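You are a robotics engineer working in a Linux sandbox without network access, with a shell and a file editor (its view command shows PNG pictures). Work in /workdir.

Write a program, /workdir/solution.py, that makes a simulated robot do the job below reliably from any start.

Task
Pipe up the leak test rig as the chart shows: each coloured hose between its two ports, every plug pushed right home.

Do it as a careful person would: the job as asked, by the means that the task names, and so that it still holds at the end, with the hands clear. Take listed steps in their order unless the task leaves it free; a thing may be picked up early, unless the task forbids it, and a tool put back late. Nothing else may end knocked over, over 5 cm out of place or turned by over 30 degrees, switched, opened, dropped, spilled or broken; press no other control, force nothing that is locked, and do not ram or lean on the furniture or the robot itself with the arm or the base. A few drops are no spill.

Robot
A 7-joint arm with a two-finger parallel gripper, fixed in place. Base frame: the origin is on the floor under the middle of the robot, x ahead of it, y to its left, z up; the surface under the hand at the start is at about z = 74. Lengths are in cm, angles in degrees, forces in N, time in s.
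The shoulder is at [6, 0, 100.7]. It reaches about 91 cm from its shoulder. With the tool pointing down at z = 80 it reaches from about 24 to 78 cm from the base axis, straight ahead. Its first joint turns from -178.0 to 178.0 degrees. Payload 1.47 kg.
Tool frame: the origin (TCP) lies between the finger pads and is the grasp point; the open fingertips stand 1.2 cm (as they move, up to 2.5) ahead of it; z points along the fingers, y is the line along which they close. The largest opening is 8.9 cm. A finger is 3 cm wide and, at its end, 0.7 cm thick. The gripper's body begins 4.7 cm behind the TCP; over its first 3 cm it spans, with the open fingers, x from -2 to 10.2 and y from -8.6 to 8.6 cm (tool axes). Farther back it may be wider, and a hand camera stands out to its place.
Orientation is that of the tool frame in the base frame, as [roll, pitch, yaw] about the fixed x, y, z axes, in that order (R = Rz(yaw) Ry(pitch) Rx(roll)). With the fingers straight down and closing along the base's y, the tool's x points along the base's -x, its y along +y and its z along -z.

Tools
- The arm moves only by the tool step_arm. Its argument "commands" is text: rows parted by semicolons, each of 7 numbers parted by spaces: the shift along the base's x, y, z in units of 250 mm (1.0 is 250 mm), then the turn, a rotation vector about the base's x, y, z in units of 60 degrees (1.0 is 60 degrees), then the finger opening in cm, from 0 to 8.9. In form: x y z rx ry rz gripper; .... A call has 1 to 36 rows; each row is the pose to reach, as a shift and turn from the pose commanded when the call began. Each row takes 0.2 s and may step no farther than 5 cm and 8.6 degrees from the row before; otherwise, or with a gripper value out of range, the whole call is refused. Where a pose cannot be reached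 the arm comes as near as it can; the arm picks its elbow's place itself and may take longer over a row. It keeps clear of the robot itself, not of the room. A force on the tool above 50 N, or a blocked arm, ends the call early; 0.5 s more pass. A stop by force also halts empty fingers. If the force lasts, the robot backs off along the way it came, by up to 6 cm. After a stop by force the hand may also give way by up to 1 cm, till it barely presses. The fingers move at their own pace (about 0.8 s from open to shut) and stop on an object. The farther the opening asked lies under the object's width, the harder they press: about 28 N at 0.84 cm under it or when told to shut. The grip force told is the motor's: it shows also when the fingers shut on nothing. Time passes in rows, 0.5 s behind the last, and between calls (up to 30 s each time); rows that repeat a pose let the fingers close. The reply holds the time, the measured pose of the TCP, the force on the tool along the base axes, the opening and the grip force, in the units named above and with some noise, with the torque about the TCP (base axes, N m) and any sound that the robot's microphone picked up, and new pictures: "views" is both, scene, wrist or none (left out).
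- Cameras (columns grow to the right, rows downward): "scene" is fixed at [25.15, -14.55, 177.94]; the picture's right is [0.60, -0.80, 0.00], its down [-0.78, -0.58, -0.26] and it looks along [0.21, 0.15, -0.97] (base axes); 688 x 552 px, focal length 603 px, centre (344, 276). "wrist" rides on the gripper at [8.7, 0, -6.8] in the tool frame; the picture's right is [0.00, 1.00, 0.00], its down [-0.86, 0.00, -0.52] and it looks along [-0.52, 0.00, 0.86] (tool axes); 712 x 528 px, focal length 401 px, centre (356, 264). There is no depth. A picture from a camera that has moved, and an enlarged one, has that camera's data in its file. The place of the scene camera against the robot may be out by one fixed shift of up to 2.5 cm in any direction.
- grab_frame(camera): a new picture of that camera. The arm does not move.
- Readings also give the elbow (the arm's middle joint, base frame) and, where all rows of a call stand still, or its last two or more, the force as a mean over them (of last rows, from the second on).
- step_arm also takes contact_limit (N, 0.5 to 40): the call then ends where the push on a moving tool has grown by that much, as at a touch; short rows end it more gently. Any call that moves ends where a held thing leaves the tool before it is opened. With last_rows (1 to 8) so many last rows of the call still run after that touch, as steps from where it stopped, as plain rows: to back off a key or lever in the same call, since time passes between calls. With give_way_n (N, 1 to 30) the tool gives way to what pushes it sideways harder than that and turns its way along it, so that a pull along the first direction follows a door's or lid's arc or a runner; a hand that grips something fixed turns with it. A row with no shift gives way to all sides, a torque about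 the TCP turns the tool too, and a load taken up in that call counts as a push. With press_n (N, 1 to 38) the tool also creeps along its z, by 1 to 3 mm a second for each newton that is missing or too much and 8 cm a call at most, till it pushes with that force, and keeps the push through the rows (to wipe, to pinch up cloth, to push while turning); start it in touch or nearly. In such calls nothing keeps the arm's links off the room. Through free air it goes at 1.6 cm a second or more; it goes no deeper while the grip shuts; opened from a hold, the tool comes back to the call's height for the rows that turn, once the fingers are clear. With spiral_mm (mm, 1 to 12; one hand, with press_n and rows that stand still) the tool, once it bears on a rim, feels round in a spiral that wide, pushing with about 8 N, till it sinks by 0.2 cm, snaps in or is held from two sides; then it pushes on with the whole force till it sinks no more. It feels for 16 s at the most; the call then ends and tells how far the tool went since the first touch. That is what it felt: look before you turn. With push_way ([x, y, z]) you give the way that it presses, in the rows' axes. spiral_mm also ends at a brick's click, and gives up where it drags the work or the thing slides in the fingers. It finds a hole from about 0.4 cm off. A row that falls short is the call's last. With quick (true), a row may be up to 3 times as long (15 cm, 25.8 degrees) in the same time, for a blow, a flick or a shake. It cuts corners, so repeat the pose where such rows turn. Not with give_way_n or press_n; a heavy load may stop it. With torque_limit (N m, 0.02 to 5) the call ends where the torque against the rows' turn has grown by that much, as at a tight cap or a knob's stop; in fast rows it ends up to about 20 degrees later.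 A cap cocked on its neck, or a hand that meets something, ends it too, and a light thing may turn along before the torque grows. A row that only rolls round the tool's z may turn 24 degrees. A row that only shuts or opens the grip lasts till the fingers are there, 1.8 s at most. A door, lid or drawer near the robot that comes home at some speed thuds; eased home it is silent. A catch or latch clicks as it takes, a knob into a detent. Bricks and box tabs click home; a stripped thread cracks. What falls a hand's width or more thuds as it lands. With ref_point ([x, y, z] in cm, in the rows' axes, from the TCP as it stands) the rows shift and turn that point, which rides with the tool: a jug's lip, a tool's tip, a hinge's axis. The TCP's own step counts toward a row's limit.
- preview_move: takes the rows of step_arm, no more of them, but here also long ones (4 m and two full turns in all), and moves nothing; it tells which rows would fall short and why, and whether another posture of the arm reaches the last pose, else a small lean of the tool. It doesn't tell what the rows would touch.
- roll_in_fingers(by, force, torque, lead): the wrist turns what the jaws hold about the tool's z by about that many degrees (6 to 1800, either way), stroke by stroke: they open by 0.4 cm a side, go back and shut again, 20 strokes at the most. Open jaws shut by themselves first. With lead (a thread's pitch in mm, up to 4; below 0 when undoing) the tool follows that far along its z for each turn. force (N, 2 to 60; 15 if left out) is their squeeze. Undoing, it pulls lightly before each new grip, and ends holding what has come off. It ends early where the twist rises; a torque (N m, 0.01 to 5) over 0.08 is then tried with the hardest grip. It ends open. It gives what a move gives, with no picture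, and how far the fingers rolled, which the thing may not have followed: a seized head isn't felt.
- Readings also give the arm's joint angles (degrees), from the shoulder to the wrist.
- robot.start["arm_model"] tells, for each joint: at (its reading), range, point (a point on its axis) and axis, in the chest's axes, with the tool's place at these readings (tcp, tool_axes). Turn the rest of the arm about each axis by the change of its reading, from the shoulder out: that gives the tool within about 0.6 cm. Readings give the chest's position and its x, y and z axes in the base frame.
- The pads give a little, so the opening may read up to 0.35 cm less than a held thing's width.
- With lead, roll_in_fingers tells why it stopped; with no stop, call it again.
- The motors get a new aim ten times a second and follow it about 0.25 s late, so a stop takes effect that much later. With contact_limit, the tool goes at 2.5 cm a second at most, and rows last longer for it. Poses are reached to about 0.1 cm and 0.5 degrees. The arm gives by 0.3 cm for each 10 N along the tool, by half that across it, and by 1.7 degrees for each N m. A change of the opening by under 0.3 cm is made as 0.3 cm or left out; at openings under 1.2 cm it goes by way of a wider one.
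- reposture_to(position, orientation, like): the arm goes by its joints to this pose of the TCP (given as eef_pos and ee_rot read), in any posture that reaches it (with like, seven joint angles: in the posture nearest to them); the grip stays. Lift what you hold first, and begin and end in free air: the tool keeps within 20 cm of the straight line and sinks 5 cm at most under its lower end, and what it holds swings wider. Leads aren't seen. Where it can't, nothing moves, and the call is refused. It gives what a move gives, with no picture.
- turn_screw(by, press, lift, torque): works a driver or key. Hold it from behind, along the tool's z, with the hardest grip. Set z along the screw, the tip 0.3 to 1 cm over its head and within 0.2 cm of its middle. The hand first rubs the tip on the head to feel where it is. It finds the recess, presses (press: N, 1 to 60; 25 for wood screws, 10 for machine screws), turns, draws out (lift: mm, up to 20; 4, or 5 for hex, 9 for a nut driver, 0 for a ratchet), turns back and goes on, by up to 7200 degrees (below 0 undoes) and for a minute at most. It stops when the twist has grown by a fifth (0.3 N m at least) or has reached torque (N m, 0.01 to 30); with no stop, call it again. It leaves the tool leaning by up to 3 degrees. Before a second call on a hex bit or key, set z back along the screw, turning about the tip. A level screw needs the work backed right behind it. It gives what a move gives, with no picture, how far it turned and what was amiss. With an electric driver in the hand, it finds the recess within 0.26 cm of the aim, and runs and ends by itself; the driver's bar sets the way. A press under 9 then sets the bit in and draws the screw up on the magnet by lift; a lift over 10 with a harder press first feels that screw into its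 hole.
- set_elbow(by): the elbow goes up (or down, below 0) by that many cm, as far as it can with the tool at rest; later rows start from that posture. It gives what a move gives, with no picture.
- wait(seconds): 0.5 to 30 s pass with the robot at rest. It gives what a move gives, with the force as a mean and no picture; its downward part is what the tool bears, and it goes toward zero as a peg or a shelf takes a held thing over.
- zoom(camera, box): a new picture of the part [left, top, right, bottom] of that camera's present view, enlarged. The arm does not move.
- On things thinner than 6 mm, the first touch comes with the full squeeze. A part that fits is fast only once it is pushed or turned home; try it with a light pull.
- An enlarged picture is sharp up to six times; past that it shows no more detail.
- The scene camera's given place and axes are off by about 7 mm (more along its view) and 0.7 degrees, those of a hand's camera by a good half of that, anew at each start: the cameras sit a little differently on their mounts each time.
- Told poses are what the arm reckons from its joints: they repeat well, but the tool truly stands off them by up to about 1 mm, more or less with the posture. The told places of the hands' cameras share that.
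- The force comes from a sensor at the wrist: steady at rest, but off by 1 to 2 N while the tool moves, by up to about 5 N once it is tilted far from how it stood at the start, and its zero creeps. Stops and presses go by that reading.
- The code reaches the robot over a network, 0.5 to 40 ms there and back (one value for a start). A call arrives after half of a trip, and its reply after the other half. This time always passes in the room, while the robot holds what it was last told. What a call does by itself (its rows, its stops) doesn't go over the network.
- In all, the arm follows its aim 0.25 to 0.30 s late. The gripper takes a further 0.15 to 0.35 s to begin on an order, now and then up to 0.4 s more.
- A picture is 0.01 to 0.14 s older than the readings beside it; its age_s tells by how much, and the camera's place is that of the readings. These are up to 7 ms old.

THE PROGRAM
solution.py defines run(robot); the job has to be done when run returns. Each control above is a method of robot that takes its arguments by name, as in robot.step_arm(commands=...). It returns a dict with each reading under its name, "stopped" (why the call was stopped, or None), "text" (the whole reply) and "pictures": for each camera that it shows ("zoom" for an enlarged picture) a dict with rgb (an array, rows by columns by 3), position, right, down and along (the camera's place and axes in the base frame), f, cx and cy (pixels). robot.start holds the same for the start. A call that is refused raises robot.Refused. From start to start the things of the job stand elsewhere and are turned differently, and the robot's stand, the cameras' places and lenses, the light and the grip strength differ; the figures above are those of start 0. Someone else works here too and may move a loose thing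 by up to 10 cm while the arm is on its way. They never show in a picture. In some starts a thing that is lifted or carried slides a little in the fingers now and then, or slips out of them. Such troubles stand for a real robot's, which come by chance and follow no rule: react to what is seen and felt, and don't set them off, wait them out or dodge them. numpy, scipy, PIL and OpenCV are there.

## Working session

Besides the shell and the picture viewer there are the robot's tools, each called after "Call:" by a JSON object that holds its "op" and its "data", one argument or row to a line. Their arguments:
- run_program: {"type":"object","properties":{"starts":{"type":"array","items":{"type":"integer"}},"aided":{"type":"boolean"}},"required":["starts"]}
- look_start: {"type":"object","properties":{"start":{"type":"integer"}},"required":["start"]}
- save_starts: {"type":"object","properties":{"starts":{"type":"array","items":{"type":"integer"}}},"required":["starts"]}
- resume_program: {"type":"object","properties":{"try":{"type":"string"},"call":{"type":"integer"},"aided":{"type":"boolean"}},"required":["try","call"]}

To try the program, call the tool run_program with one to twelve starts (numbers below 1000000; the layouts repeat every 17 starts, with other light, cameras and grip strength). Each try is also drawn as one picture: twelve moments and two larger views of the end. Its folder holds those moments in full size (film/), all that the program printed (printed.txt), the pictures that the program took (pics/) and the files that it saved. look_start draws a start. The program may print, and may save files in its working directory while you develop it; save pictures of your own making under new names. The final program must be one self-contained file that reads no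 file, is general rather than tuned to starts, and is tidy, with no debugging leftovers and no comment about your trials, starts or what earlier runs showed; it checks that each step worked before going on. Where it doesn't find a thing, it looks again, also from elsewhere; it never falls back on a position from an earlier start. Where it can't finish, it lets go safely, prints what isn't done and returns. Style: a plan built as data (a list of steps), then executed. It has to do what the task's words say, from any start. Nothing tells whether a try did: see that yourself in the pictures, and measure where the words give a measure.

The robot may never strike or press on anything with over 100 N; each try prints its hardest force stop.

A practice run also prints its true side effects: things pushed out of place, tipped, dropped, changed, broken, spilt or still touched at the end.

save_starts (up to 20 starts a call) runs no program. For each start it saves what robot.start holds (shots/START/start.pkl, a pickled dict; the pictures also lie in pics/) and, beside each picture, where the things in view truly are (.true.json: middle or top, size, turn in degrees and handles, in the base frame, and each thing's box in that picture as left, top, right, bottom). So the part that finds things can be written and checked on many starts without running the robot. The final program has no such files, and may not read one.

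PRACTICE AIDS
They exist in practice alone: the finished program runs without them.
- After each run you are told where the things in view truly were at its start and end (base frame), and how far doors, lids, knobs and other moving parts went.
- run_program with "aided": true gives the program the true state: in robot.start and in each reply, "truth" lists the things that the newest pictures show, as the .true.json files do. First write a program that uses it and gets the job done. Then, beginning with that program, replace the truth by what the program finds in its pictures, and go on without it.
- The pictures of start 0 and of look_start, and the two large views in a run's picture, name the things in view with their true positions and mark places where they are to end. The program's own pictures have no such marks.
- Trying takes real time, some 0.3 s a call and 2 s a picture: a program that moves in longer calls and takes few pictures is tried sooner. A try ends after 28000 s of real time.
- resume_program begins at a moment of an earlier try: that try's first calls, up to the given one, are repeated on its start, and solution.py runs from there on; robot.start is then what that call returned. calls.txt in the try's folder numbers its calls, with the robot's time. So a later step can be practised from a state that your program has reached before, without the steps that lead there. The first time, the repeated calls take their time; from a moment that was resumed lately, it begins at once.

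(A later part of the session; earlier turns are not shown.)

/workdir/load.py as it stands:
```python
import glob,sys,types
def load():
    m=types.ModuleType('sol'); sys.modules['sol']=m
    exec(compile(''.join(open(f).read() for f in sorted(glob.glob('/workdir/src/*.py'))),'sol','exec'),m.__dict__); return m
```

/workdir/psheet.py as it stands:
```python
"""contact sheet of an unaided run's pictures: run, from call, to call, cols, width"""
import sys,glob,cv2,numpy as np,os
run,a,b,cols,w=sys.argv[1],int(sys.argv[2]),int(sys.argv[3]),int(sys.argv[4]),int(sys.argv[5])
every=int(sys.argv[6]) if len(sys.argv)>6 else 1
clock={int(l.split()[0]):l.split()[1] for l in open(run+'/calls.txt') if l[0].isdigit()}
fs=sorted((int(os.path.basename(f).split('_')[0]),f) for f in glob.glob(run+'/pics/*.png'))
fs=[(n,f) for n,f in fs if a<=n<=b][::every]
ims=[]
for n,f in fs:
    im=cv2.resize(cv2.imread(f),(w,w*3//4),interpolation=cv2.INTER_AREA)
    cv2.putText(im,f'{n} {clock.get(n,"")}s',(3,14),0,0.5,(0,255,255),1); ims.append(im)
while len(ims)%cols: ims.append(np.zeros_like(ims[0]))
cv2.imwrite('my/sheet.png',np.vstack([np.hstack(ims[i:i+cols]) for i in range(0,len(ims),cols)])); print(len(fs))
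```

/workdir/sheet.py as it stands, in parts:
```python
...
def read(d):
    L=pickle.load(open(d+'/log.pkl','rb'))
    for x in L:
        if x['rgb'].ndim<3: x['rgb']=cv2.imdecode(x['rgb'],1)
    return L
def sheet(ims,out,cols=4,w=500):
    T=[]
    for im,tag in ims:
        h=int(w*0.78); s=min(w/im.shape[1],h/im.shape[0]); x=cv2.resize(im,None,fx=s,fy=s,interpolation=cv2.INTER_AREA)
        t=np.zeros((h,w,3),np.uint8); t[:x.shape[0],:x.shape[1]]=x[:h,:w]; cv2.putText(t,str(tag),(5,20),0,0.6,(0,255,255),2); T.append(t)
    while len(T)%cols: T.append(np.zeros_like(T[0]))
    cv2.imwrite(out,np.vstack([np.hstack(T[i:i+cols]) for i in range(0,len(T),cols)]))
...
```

View /workdir/my/sheet.png

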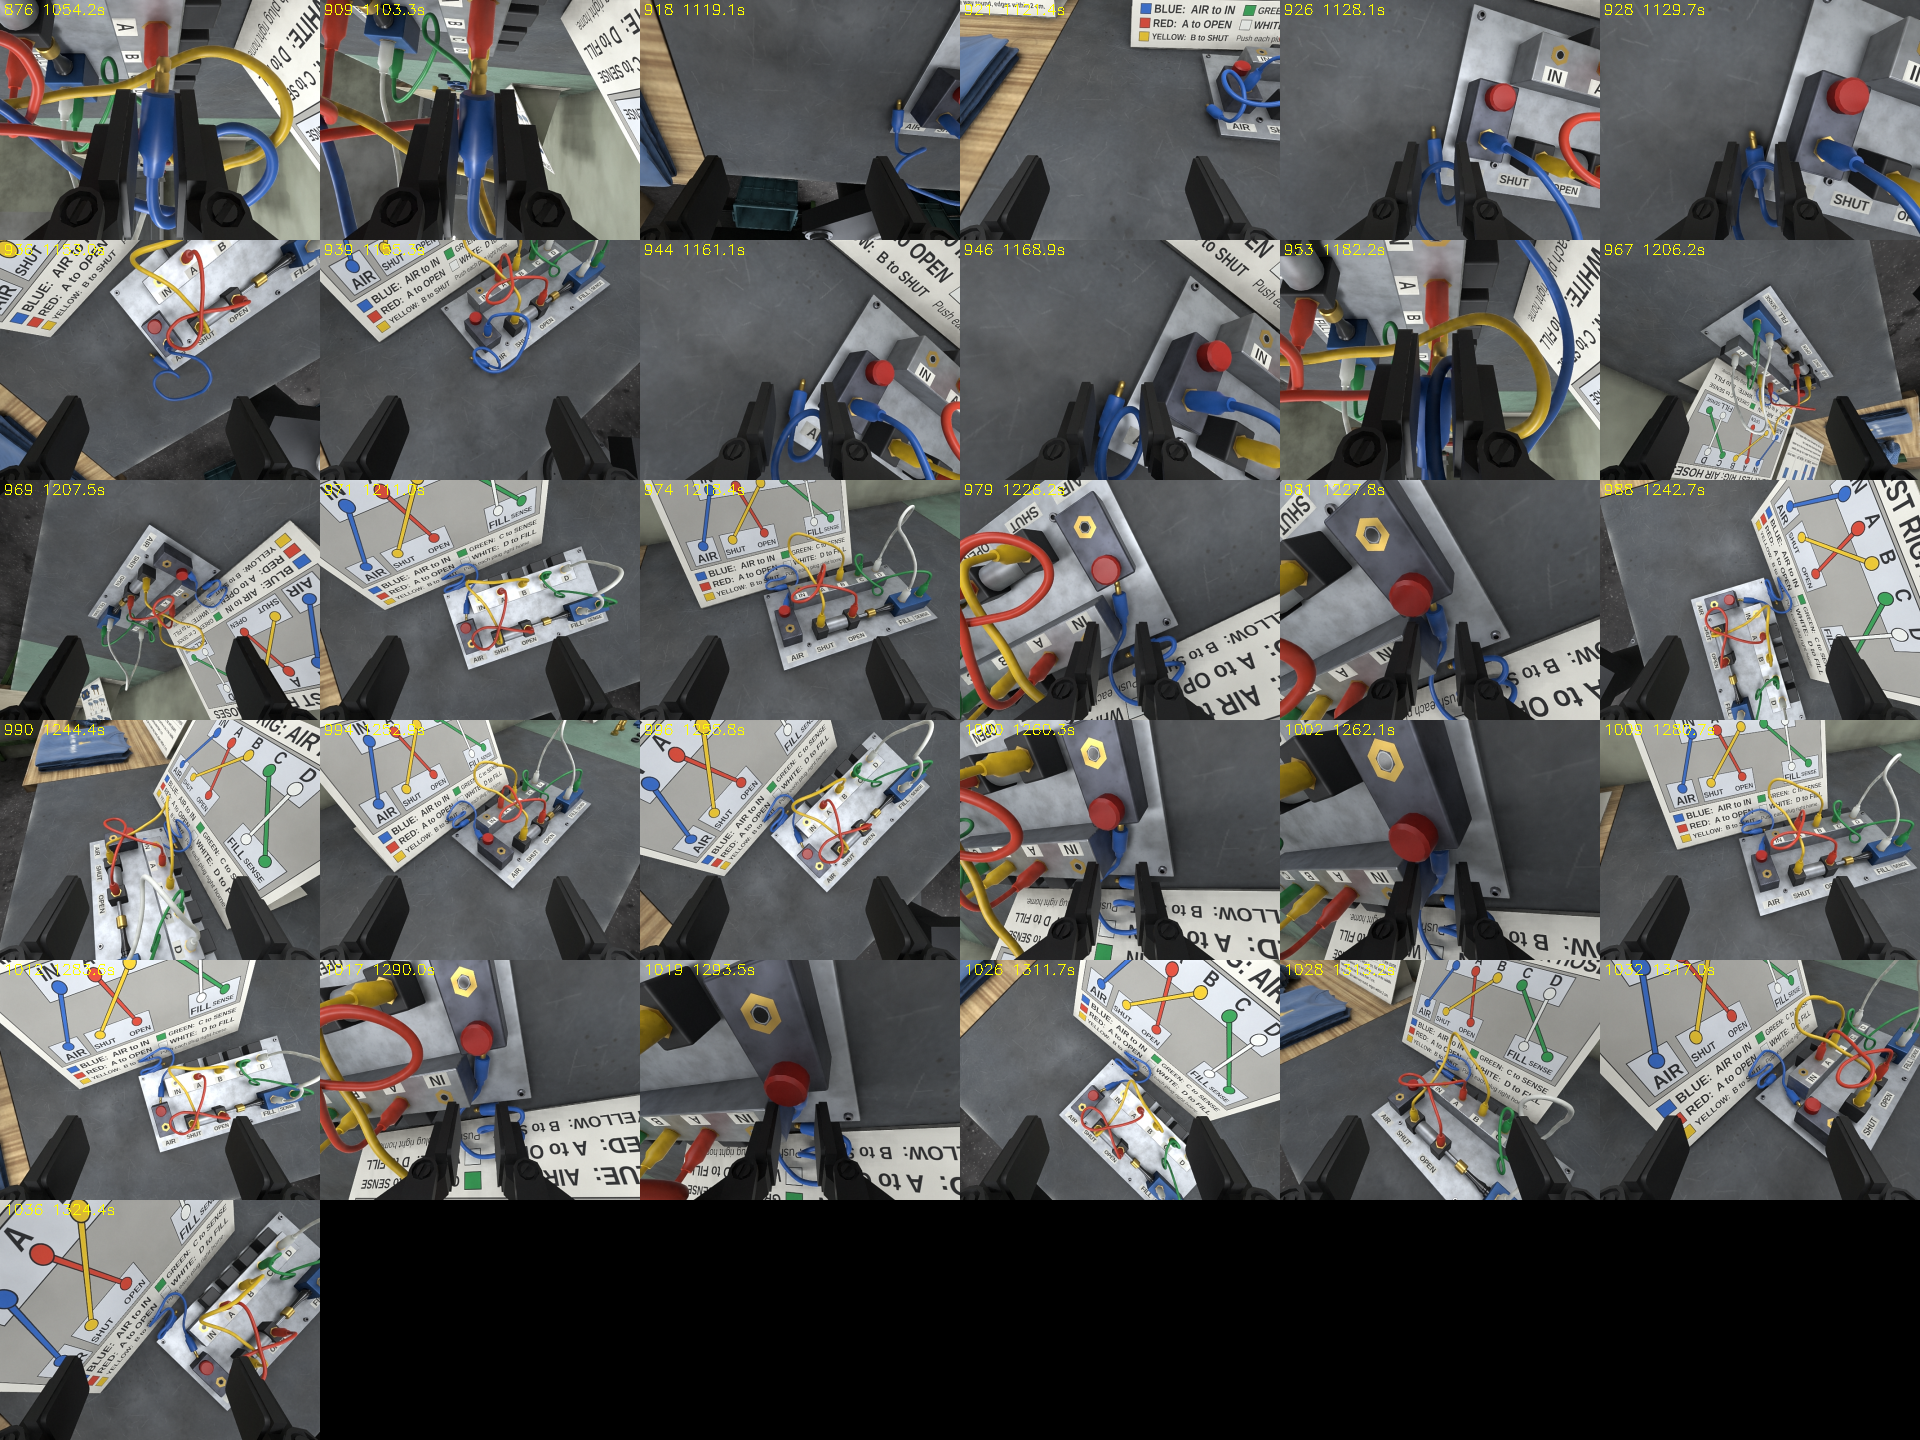

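```bash
cd /workdir; python3 psheet.py runs/030_start101 560 860 7 270 2; grep -h "< measure_hold" runs/029_*/trace.txt | grep -o " s0\.[0-9]*" | sort -n | head -12 | tr '\n' ' '
```

```text
31
 s0.00  s0.42  s0.53  s0.54  s0.57  s0.57  s0.57  s0.58  s0.59  s0.60  s0.60  s0.60 
```

View /workdir/my/sheet.png

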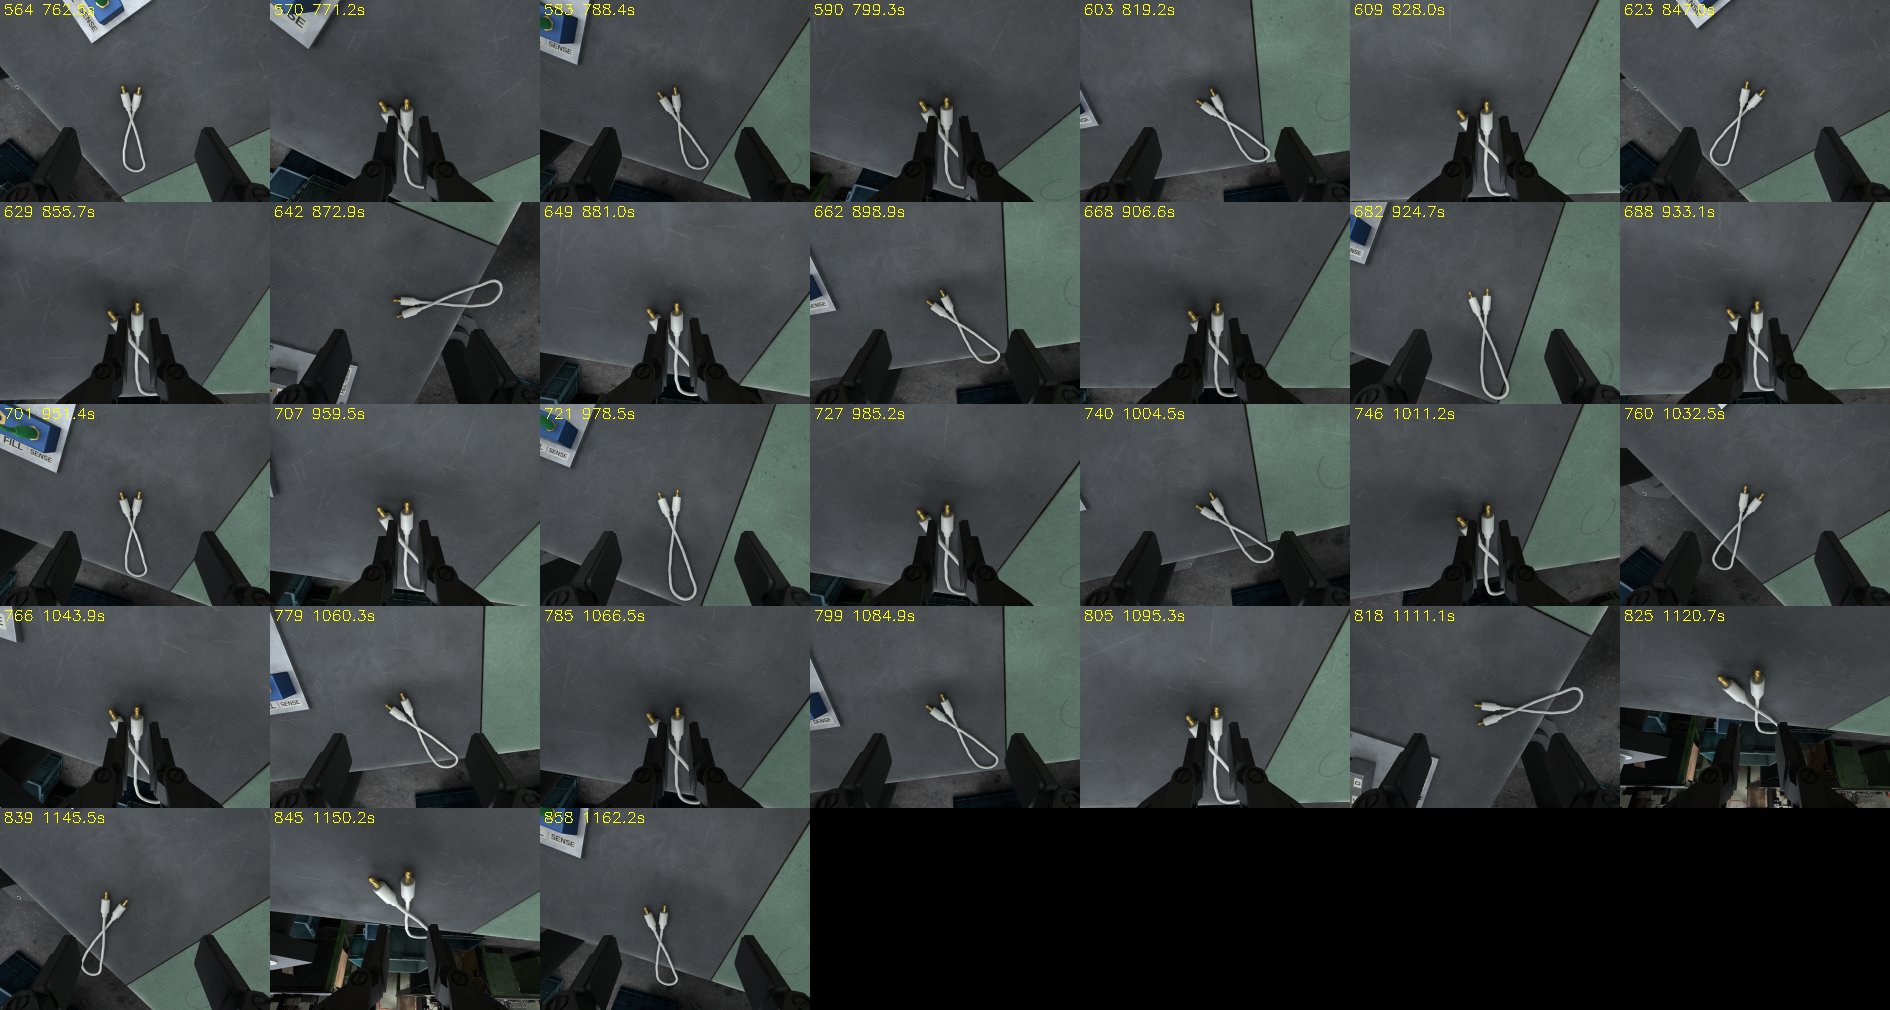

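```bash
cd /workdir; python3 - <<'E'
import cv2,numpy as np,glob
r='runs/030_start110/'
ims=[cv2.resize(cv2.imread(glob.glob(r+f'pics/{n}_*.png')[0]),(620,620)) for n in (450,559)]
f=cv2.imread(r+'film/06_658s.png'); print(f.shape); h,w=f.shape[:2]
ims.append(cv2.resize(f[int(h*.4):int(h*.85),int(w*.15):int(w*.15)+int(h*.45)],(620,620),interpolation=cv2.INTER_CUBIC))
cv2.imwrite('my/sheet.png',np.hstack(ims))
E
ls runs/030_start110/pics | sed -n 1,30p | tr '\n' ' '; cat runs/030_start110/pics/002_wrist.json | head -c 600; cat my/dev_solution.py
```

```text
(400, 640, 3)
000_scene.json 000_scene.png 000_wrist.json 000_wrist.png 002_wrist.json 002_wrist.png 004_wrist.json 004_wrist.png 007_wrist.json 007_wrist.png 009_wrist.json 009_wrist.png 011_wrist.json 011_wrist.png 014_wrist.json 014_wrist.png 016_wrist.json 016_wrist.png 019_wrist.json 019_wrist.png 021_wrist.json 021_wrist.png 026_wrist.json 026_wrist.png 028_wrist.json 028_wrist.png 038_zoom.json 038_zoom.png 048_zoom.json 048_zoom.png {"position": [32.8, 56.75, 104.29], "right": [0.8177, 0.5755, -0.0035], "down": [0.494, -0.6989, 0.5173], "along": [0.2953, -0.4247, -0.8558], "f": 400.8, "cx": 356.0, "cy": 264.0, "age_s": 0.046}import sys
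sys.path.insert(0,'/workdir')
from load import load; S=load()
import spy
def run(robot): spy.go(S,robot,calls=1500,secs=2500)
```

View /workdir/my/sheet.png

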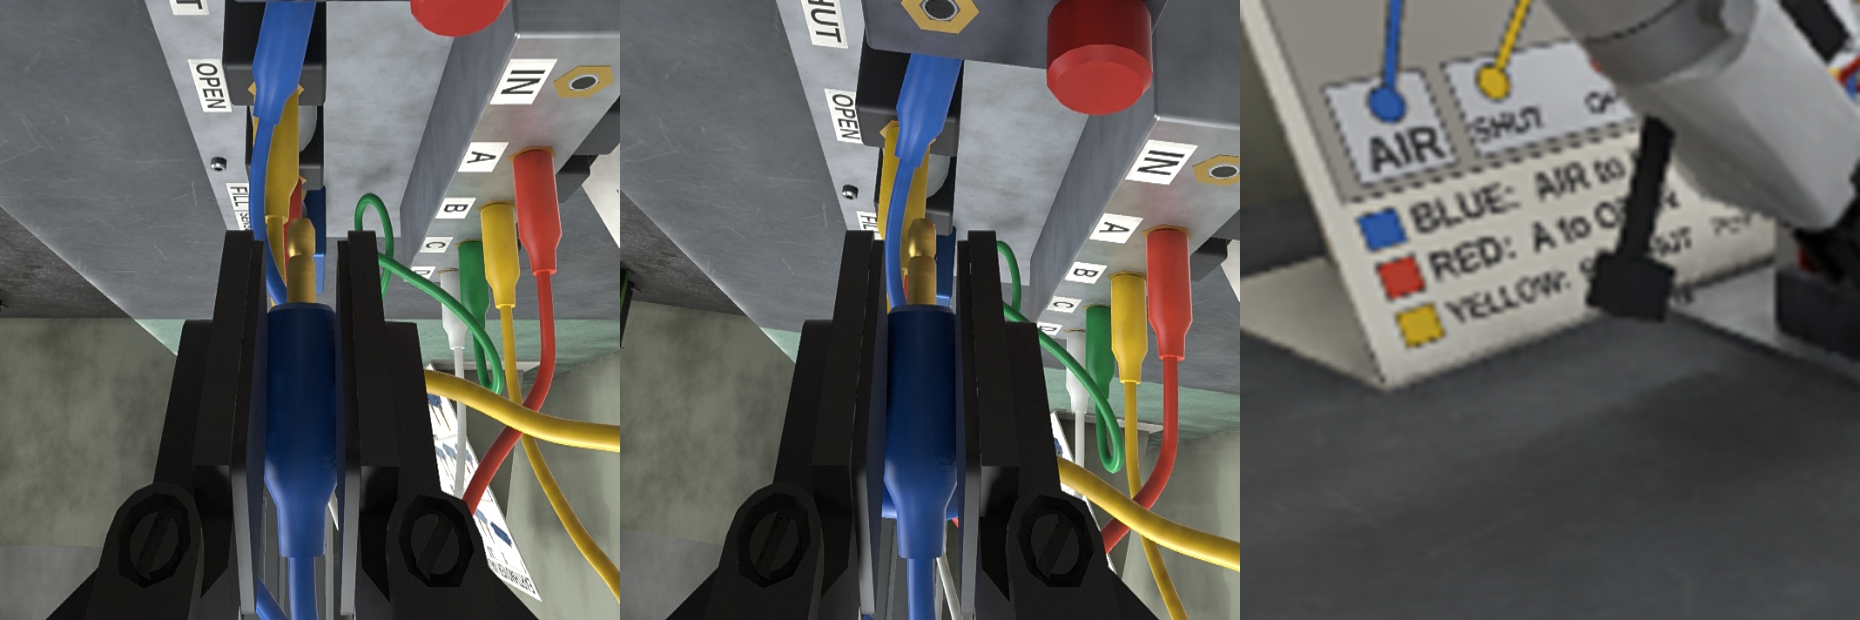

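```bash
cd /workdir; grep -n "< measure_hold" runs/02[6-9]_*/trace.txt | grep -E " s0\.([0-4])" | cut -c1-200; grep -c "< measure_hold" runs/02[6-9]_*/trace.txt | awk -F: '{s+=$2}END{print s}'; cat sheet.py; cat tr.sh
```

```text
runs/026_start0/trace.txt:1385:< measure_hold held [-0.51 0.00 2.76] ang30.0 y-0.000 s0.00 err[-0.08 -0.10 0.01] yaw-130 tilt0/1 prior err[-0.08 -0.10 0.01] yaw-130 tilt0/1
runs/026_start0/trace.txt:1418:< measure_hold held [-0.51 0.00 2.76] ang30.0 y-0.000 s0.00 err[-0.06 -0.14 0.03] yaw150 tilt1/5 prior err[-0.06 -0.14 0.03] yaw150 tilt1/5
runs/026_start15/trace.txt:802:< measure_hold held [-0.11 -0.00 2.91] ang42.1 y-0.000 s0.00 err[-0.28 0.12 0.67] yaw85 tilt0/13 prior err[-0.28 0.12 0.67] yaw85 tilt0/13
runs/026_start15/trace.txt:836:< measure_hold held [-0.11 -0.00 2.91] ang42.1 y-0.000 s0.00 err[-0.35 0.13 0.56] yaw-145 tilt0/14 prior err[-0.35 0.13 0.56] yaw-145 tilt0/14
runs/026_start15/trace.txt:886:< measure_hold held [-0.11 -0.00 2.91] ang42.1 y-0.000 s0.00 err[-0.32 0.25 0.55] yaw-7 tilt0/15 prior err[-0.32 0.25 0.55] yaw-7 tilt0/15
runs/026_start15/trace.txt:930:< measure_hold held [-0.11 -0.00 2.91] ang42.1 y-0.000 s0.00 err[-0.33 0.29 0.60] yaw-146 tilt0/18 prior err[-0.33 0.29 0.60] yaw-146 tilt0/18
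runs/026_start15/trace.txt:986:< measure_hold held [-0.11 -0.00 2.91] ang42.1 y-0.000 s0.00 err[-0.30 0.35 0.61] yaw-147 tilt0/21 prior err[-0.30 0.35 0.61] yaw-147 tilt0/21
runs/026_start15/trace.txt:1187:< measure_hold held [-0.50 -0.00 2.76] ang30.0 y-0.000 s0.00 err[0.03 0.01 -0.08] yaw170 tilt0/0 prior err[0.03 0.01 -0.08] yaw170 tilt0/0
runs/026_start15/trace.txt:1459:< measure_hold held [-0.45 0.00 2.86] ang29.9 y-0.000 s0.00 err[0.44 -0.11 -0.10] yaw-167 tilt0/5 prior err[0.44 -0.11 -0.10] yaw-167 tilt0/5
runs/026_start8/trace.txt:462:< measure_hold held [-0.34 -0.00 2.97] ang36.3 y-0.000 s0.00 err[0.02 -0.02 -0.14] yaw-165 tilt0/3 prior err[0.02 -0.02 -0.14] yaw-165 tilt0/3
runs/026_start8/trace.txt:1352:< measure_hold held [-0.25 0.00 2.87] ang35.8 y0.000 s0.00 err[0.01 0.02 -0.05] yaw124 tilt0/5 prior err[0.01 0.02 -0.05] yaw124 tilt0/5
runs/027_start1/trace.txt:415:< measure_hold held [-0.34 0.00 2.93] ang36.2 y0.000 s0.00 err[-7.02 -12.63 -0.13] yaw-26 tilt90/81 prior err[-7.02 -12.63 -0.13] yaw-26 tilt90/81
runs/027_start1/trace.txt:454:< measure_hold held [-0.38 0.00 3.03] ang35.7 y0.000 s0.00 err[-7.12 -12.03 -0.03] yaw-29 tilt90/83 prior err[-7.12 -12.03 -0.03] yaw-29 tilt90/83
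runs/027_start1/trace.txt:493:< measure_hold held [-0.30 0.00 2.98] ang36.1 y-0.000 s0.00 err[-7.14 -10.91 -0.03] yaw-31 tilt90/85 prior err[-7.14 -10.91 -0.03] yaw-31 tilt90/85
runs/027_start1/trace.txt:536:< measure_hold held [-0.40 0.00 2.98] ang35.8 y-0.000 s0.00 err[-7.01 -14.23 -0.13] yaw-24 tilt90/80 prior err[-7.01 -14.23 -0.13] yaw-24 tilt90/80
runs/027_start1/trace.txt:679:< measure_hold held [-0.32 0.00 2.93] ang36.0 y-0.000 s0.00 err[-5.05 -6.61 -0.13] yaw-2 tilt90/83 prior err[-5.05 -6.61 -0.13] yaw-2 tilt90/83
runs/027_start8/trace.txt:1210:< measure_hold held [-0.42 -0.00 2.95] ang35.9 y-0.000 s0.00 err[-1.29 -7.97 -0.14] yaw-180 tilt90/87 prior err[-1.29 -7.97 -0.14] yaw-180 tilt90/87
runs/027_start8/trace.txt:1248:< measure_hold held [-0.38 -0.00 2.96] ang36.1 y-0.000 s0.00 err[-1.25 -7.89 -0.14] yaw-180 tilt90/87 prior err[-1.25 -7.89 -0.14] yaw-180 tilt90/87
runs/027_start8/trace.txt:1298:< measure_hold held [-0.43 -0.00 2.93] ang36.0 y-0.000 s0.00 err[-2.91 -6.88 -0.14] yaw164 tilt90/89 prior err[-2.91 -6.88 -0.14] yaw164 tilt90/89
runs/027_start8/trace.txt:1343:< measure_hold held [-0.38 -0.00 2.94] ang36.0 y-0.000 s0.00 err[-2.91 -6.78 -0.14] yaw165 tilt90/89 prior err[-2.91 -6.78 -0.14] yaw165 tilt90/89
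runs/027_start8/trace.txt:1508:< measure_hold held [-0.39 0.00 2.96] ang35.8 y0.000 s0.00 err[-8.69 -6.17 -0.14] yaw-151 tilt90/90 prior err[-8.69 -6.17 -0.14] yaw-151 tilt90/90
runs/027_start8/trace.txt:1544:< measure_hold held [-0.37 0.00 2.99] ang36.0 y0.000 s0.00 err[-9.09 -7.17 -0.14] yaw-143 tilt90/90 prior err[-9.09 -7.17 -0.14] yaw-143 tilt90/90
runs/027_start8/trace.txt:1580:< measure_hold held [-0.40 0.00 2.97] ang36.0 y-0.000 s0.00 err[-8.58 1.84 -0.14] yaw-170 tilt90/90 prior err[-8.58 1.84 -0.14] yaw-170 tilt90/90
runs/027_start8/trace.txt:1621:< measure_hold held [-0.39 0.00 2.95] ang35.8 y-0.000 s0.00 err[-7.49 2.58 -0.14] yaw177 tilt90/90 prior err[-7.49 2.58 -0.14] yaw177 tilt90/90
runs/027_start8/trace.txt:1657:< measure_hold held [-0.38 -0.00 2.94] ang36.4 y0.000 s0.00 err[-7.47 2.68 -0.14] yaw-178 tilt90/90 prior err[-7.47 2.68 -0.14] yaw-178 tilt90/90
runs/027_start8/trace.txt:1693:< measure_hold held [-0.42 -0.00 2.91] ang35.8 y0.000 s0.00 err[-8.76 1.69 -0.14] yaw-169 tilt90/90 prior err[-8.76 1.69 -0.14] yaw-169 tilt90/90
runs/029_start18/trace.txt:847:< measure_hold held [-0.37 -0.16 3.06] ang27.4 y-0.071 s0.42 err[-0.31 -0.07 0.21] yaw152 tilt15/5 prior err[-0.24 0.22 0.08] yaw-72 tilt0/5
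runs/029_start8/trace.txt:630:< measure_hold held [-0.40 -0.00 2.92] ang36.0 y0.000 s0.00 err[-1.31 -1.47 0.00] yaw-20 tilt90/90 prior err[-1.31 -1.47 0.00] yaw-20 tilt90/90
250
import sys,pickle,cv2,numpy as np
def read(d):
    L=pickle.load(open(d+'/log.pkl','rb'))
    for x in L:
        if x['rgb'].ndim<3: x['rgb']=cv2.imdecode(x['rgb'],1)
    return L
def sheet(ims,out,cols=4,w=500):
    T=[]
    for im,tag in ims:
        h=int(w*0.78); s=min(w/im.shape[1],h/im.shape[0]); x=cv2.resize(im,None,fx=s,fy=s,interpolation=cv2.INTER_AREA)
        t=np.zeros((h,w,3),np.uint8); t[:x.shape[0],:x.shape[1]]=x[:h,:w]; cv2.putText(t,str(tag),(5,20),0,0.6,(0,255,255),2); T.append(t)
    while len(T)%cols: T.append(np.zeros_like(T[0]))
    cv2.imwrite(out,np.vstack([np.hstack(T[i:i+cols]) for i in range(0,len(T),cols)]))
if __name__=='__main__':
    L=read(sys.argv[1]); a=sys.argv[2] if len(sys.argv)>2 else 'all'
    idx=range(len(L)) if a=='all' else [i for i,x in enumerate(L) if x.get('cam')=='scene'] if a=='scene' else [i for i,x in enumerate(L) if a[1:] in x['tag']] if a[0]=='=' else eval(a)
    cols=int(sys.argv[3]) if len(sys.argv)>3 else 4; w=int(sys.argv[4]) if len(sys.argv)>4 else 450
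    sheet([(L[i]['rgb'][...,::-1].copy(),f"#{i} {L[i]['tag']}") for i in idx],'my/sheet.png',cols,w)
#!/bin/bash
# short view of a trace
grep -v '^   [0-9]' $1/trace.txt | grep -v '^> \(locate\|lay_free\|let_go\|push_home\|recover\|measure\|bring\|survey\|enter\|work_in\|seat\|fetch\|stand\|inspect\|set_down\|regrip\)\|^    [a-z]\|^< connect\|^< lay_free\|REFUSED\|^< pick\|^< bring lean 0\|^! \(connect\|push_home\)\|TEXT' | sed -e 's/ prior err.*//' -e 's/^< measure_hold held//' -e 's/^< locate//' -e 's/^> pick/  pick/' -e 's/ err\[[^]]*\] yaw[-0-9]* tilt[0-9]*\/[0-9]* |/ |/' -e '/ az/s/ err\[.*//' -e 's/ yaw[-0-9]* tilt[0-9]*\// T/' -e 's/angle/a/;s/ roll/ r/;s/ skew/ k/;s/ op3.0//;s/ sh0.0//;/pick a/s/ \[.*//' -e 's/^< enter sunk/  enter/;s/^< work_in/  in/;s/^< seat/  seat/;s/^< bring//' -e 's/^> connect \([a-z]*\) \([A-Z]*\) .*/\n\2:/' | grep -v '^  lift' | tr '\n' '~' | sed -e 's/~~/\n/g' -e 's/~ */; /g' | cut -c1-${2:-900}; echo
```

```bash
cd /workdir; python3 - <<'E'
import cv2,numpy as np,glob,re,sheet
r='runs/030_start110/'
ims=[(cv2.imread(glob.glob(r+f'pics/{n}_*.png')[0]),n) for n in (946,953)]
for run,lines in (('runs/026_start0',[1385]),('runs/026_start15',[802,1187,1459]),('runs/026_start8',[462,1352])):
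    T=open(run+'/trace.txt').read().split('\n'); L=sheet.read(run)
    for l in lines:
        k=int(re.search(r'pic#(\d+)',T[l-2]).group(1)); ims.append((L[k]['rgb'][...,::-1].copy(),f'{run[5:]} {k}'))
sheet.sheet(ims,'my/sheet.png',4,480)
E
```

```text
(no output)
```

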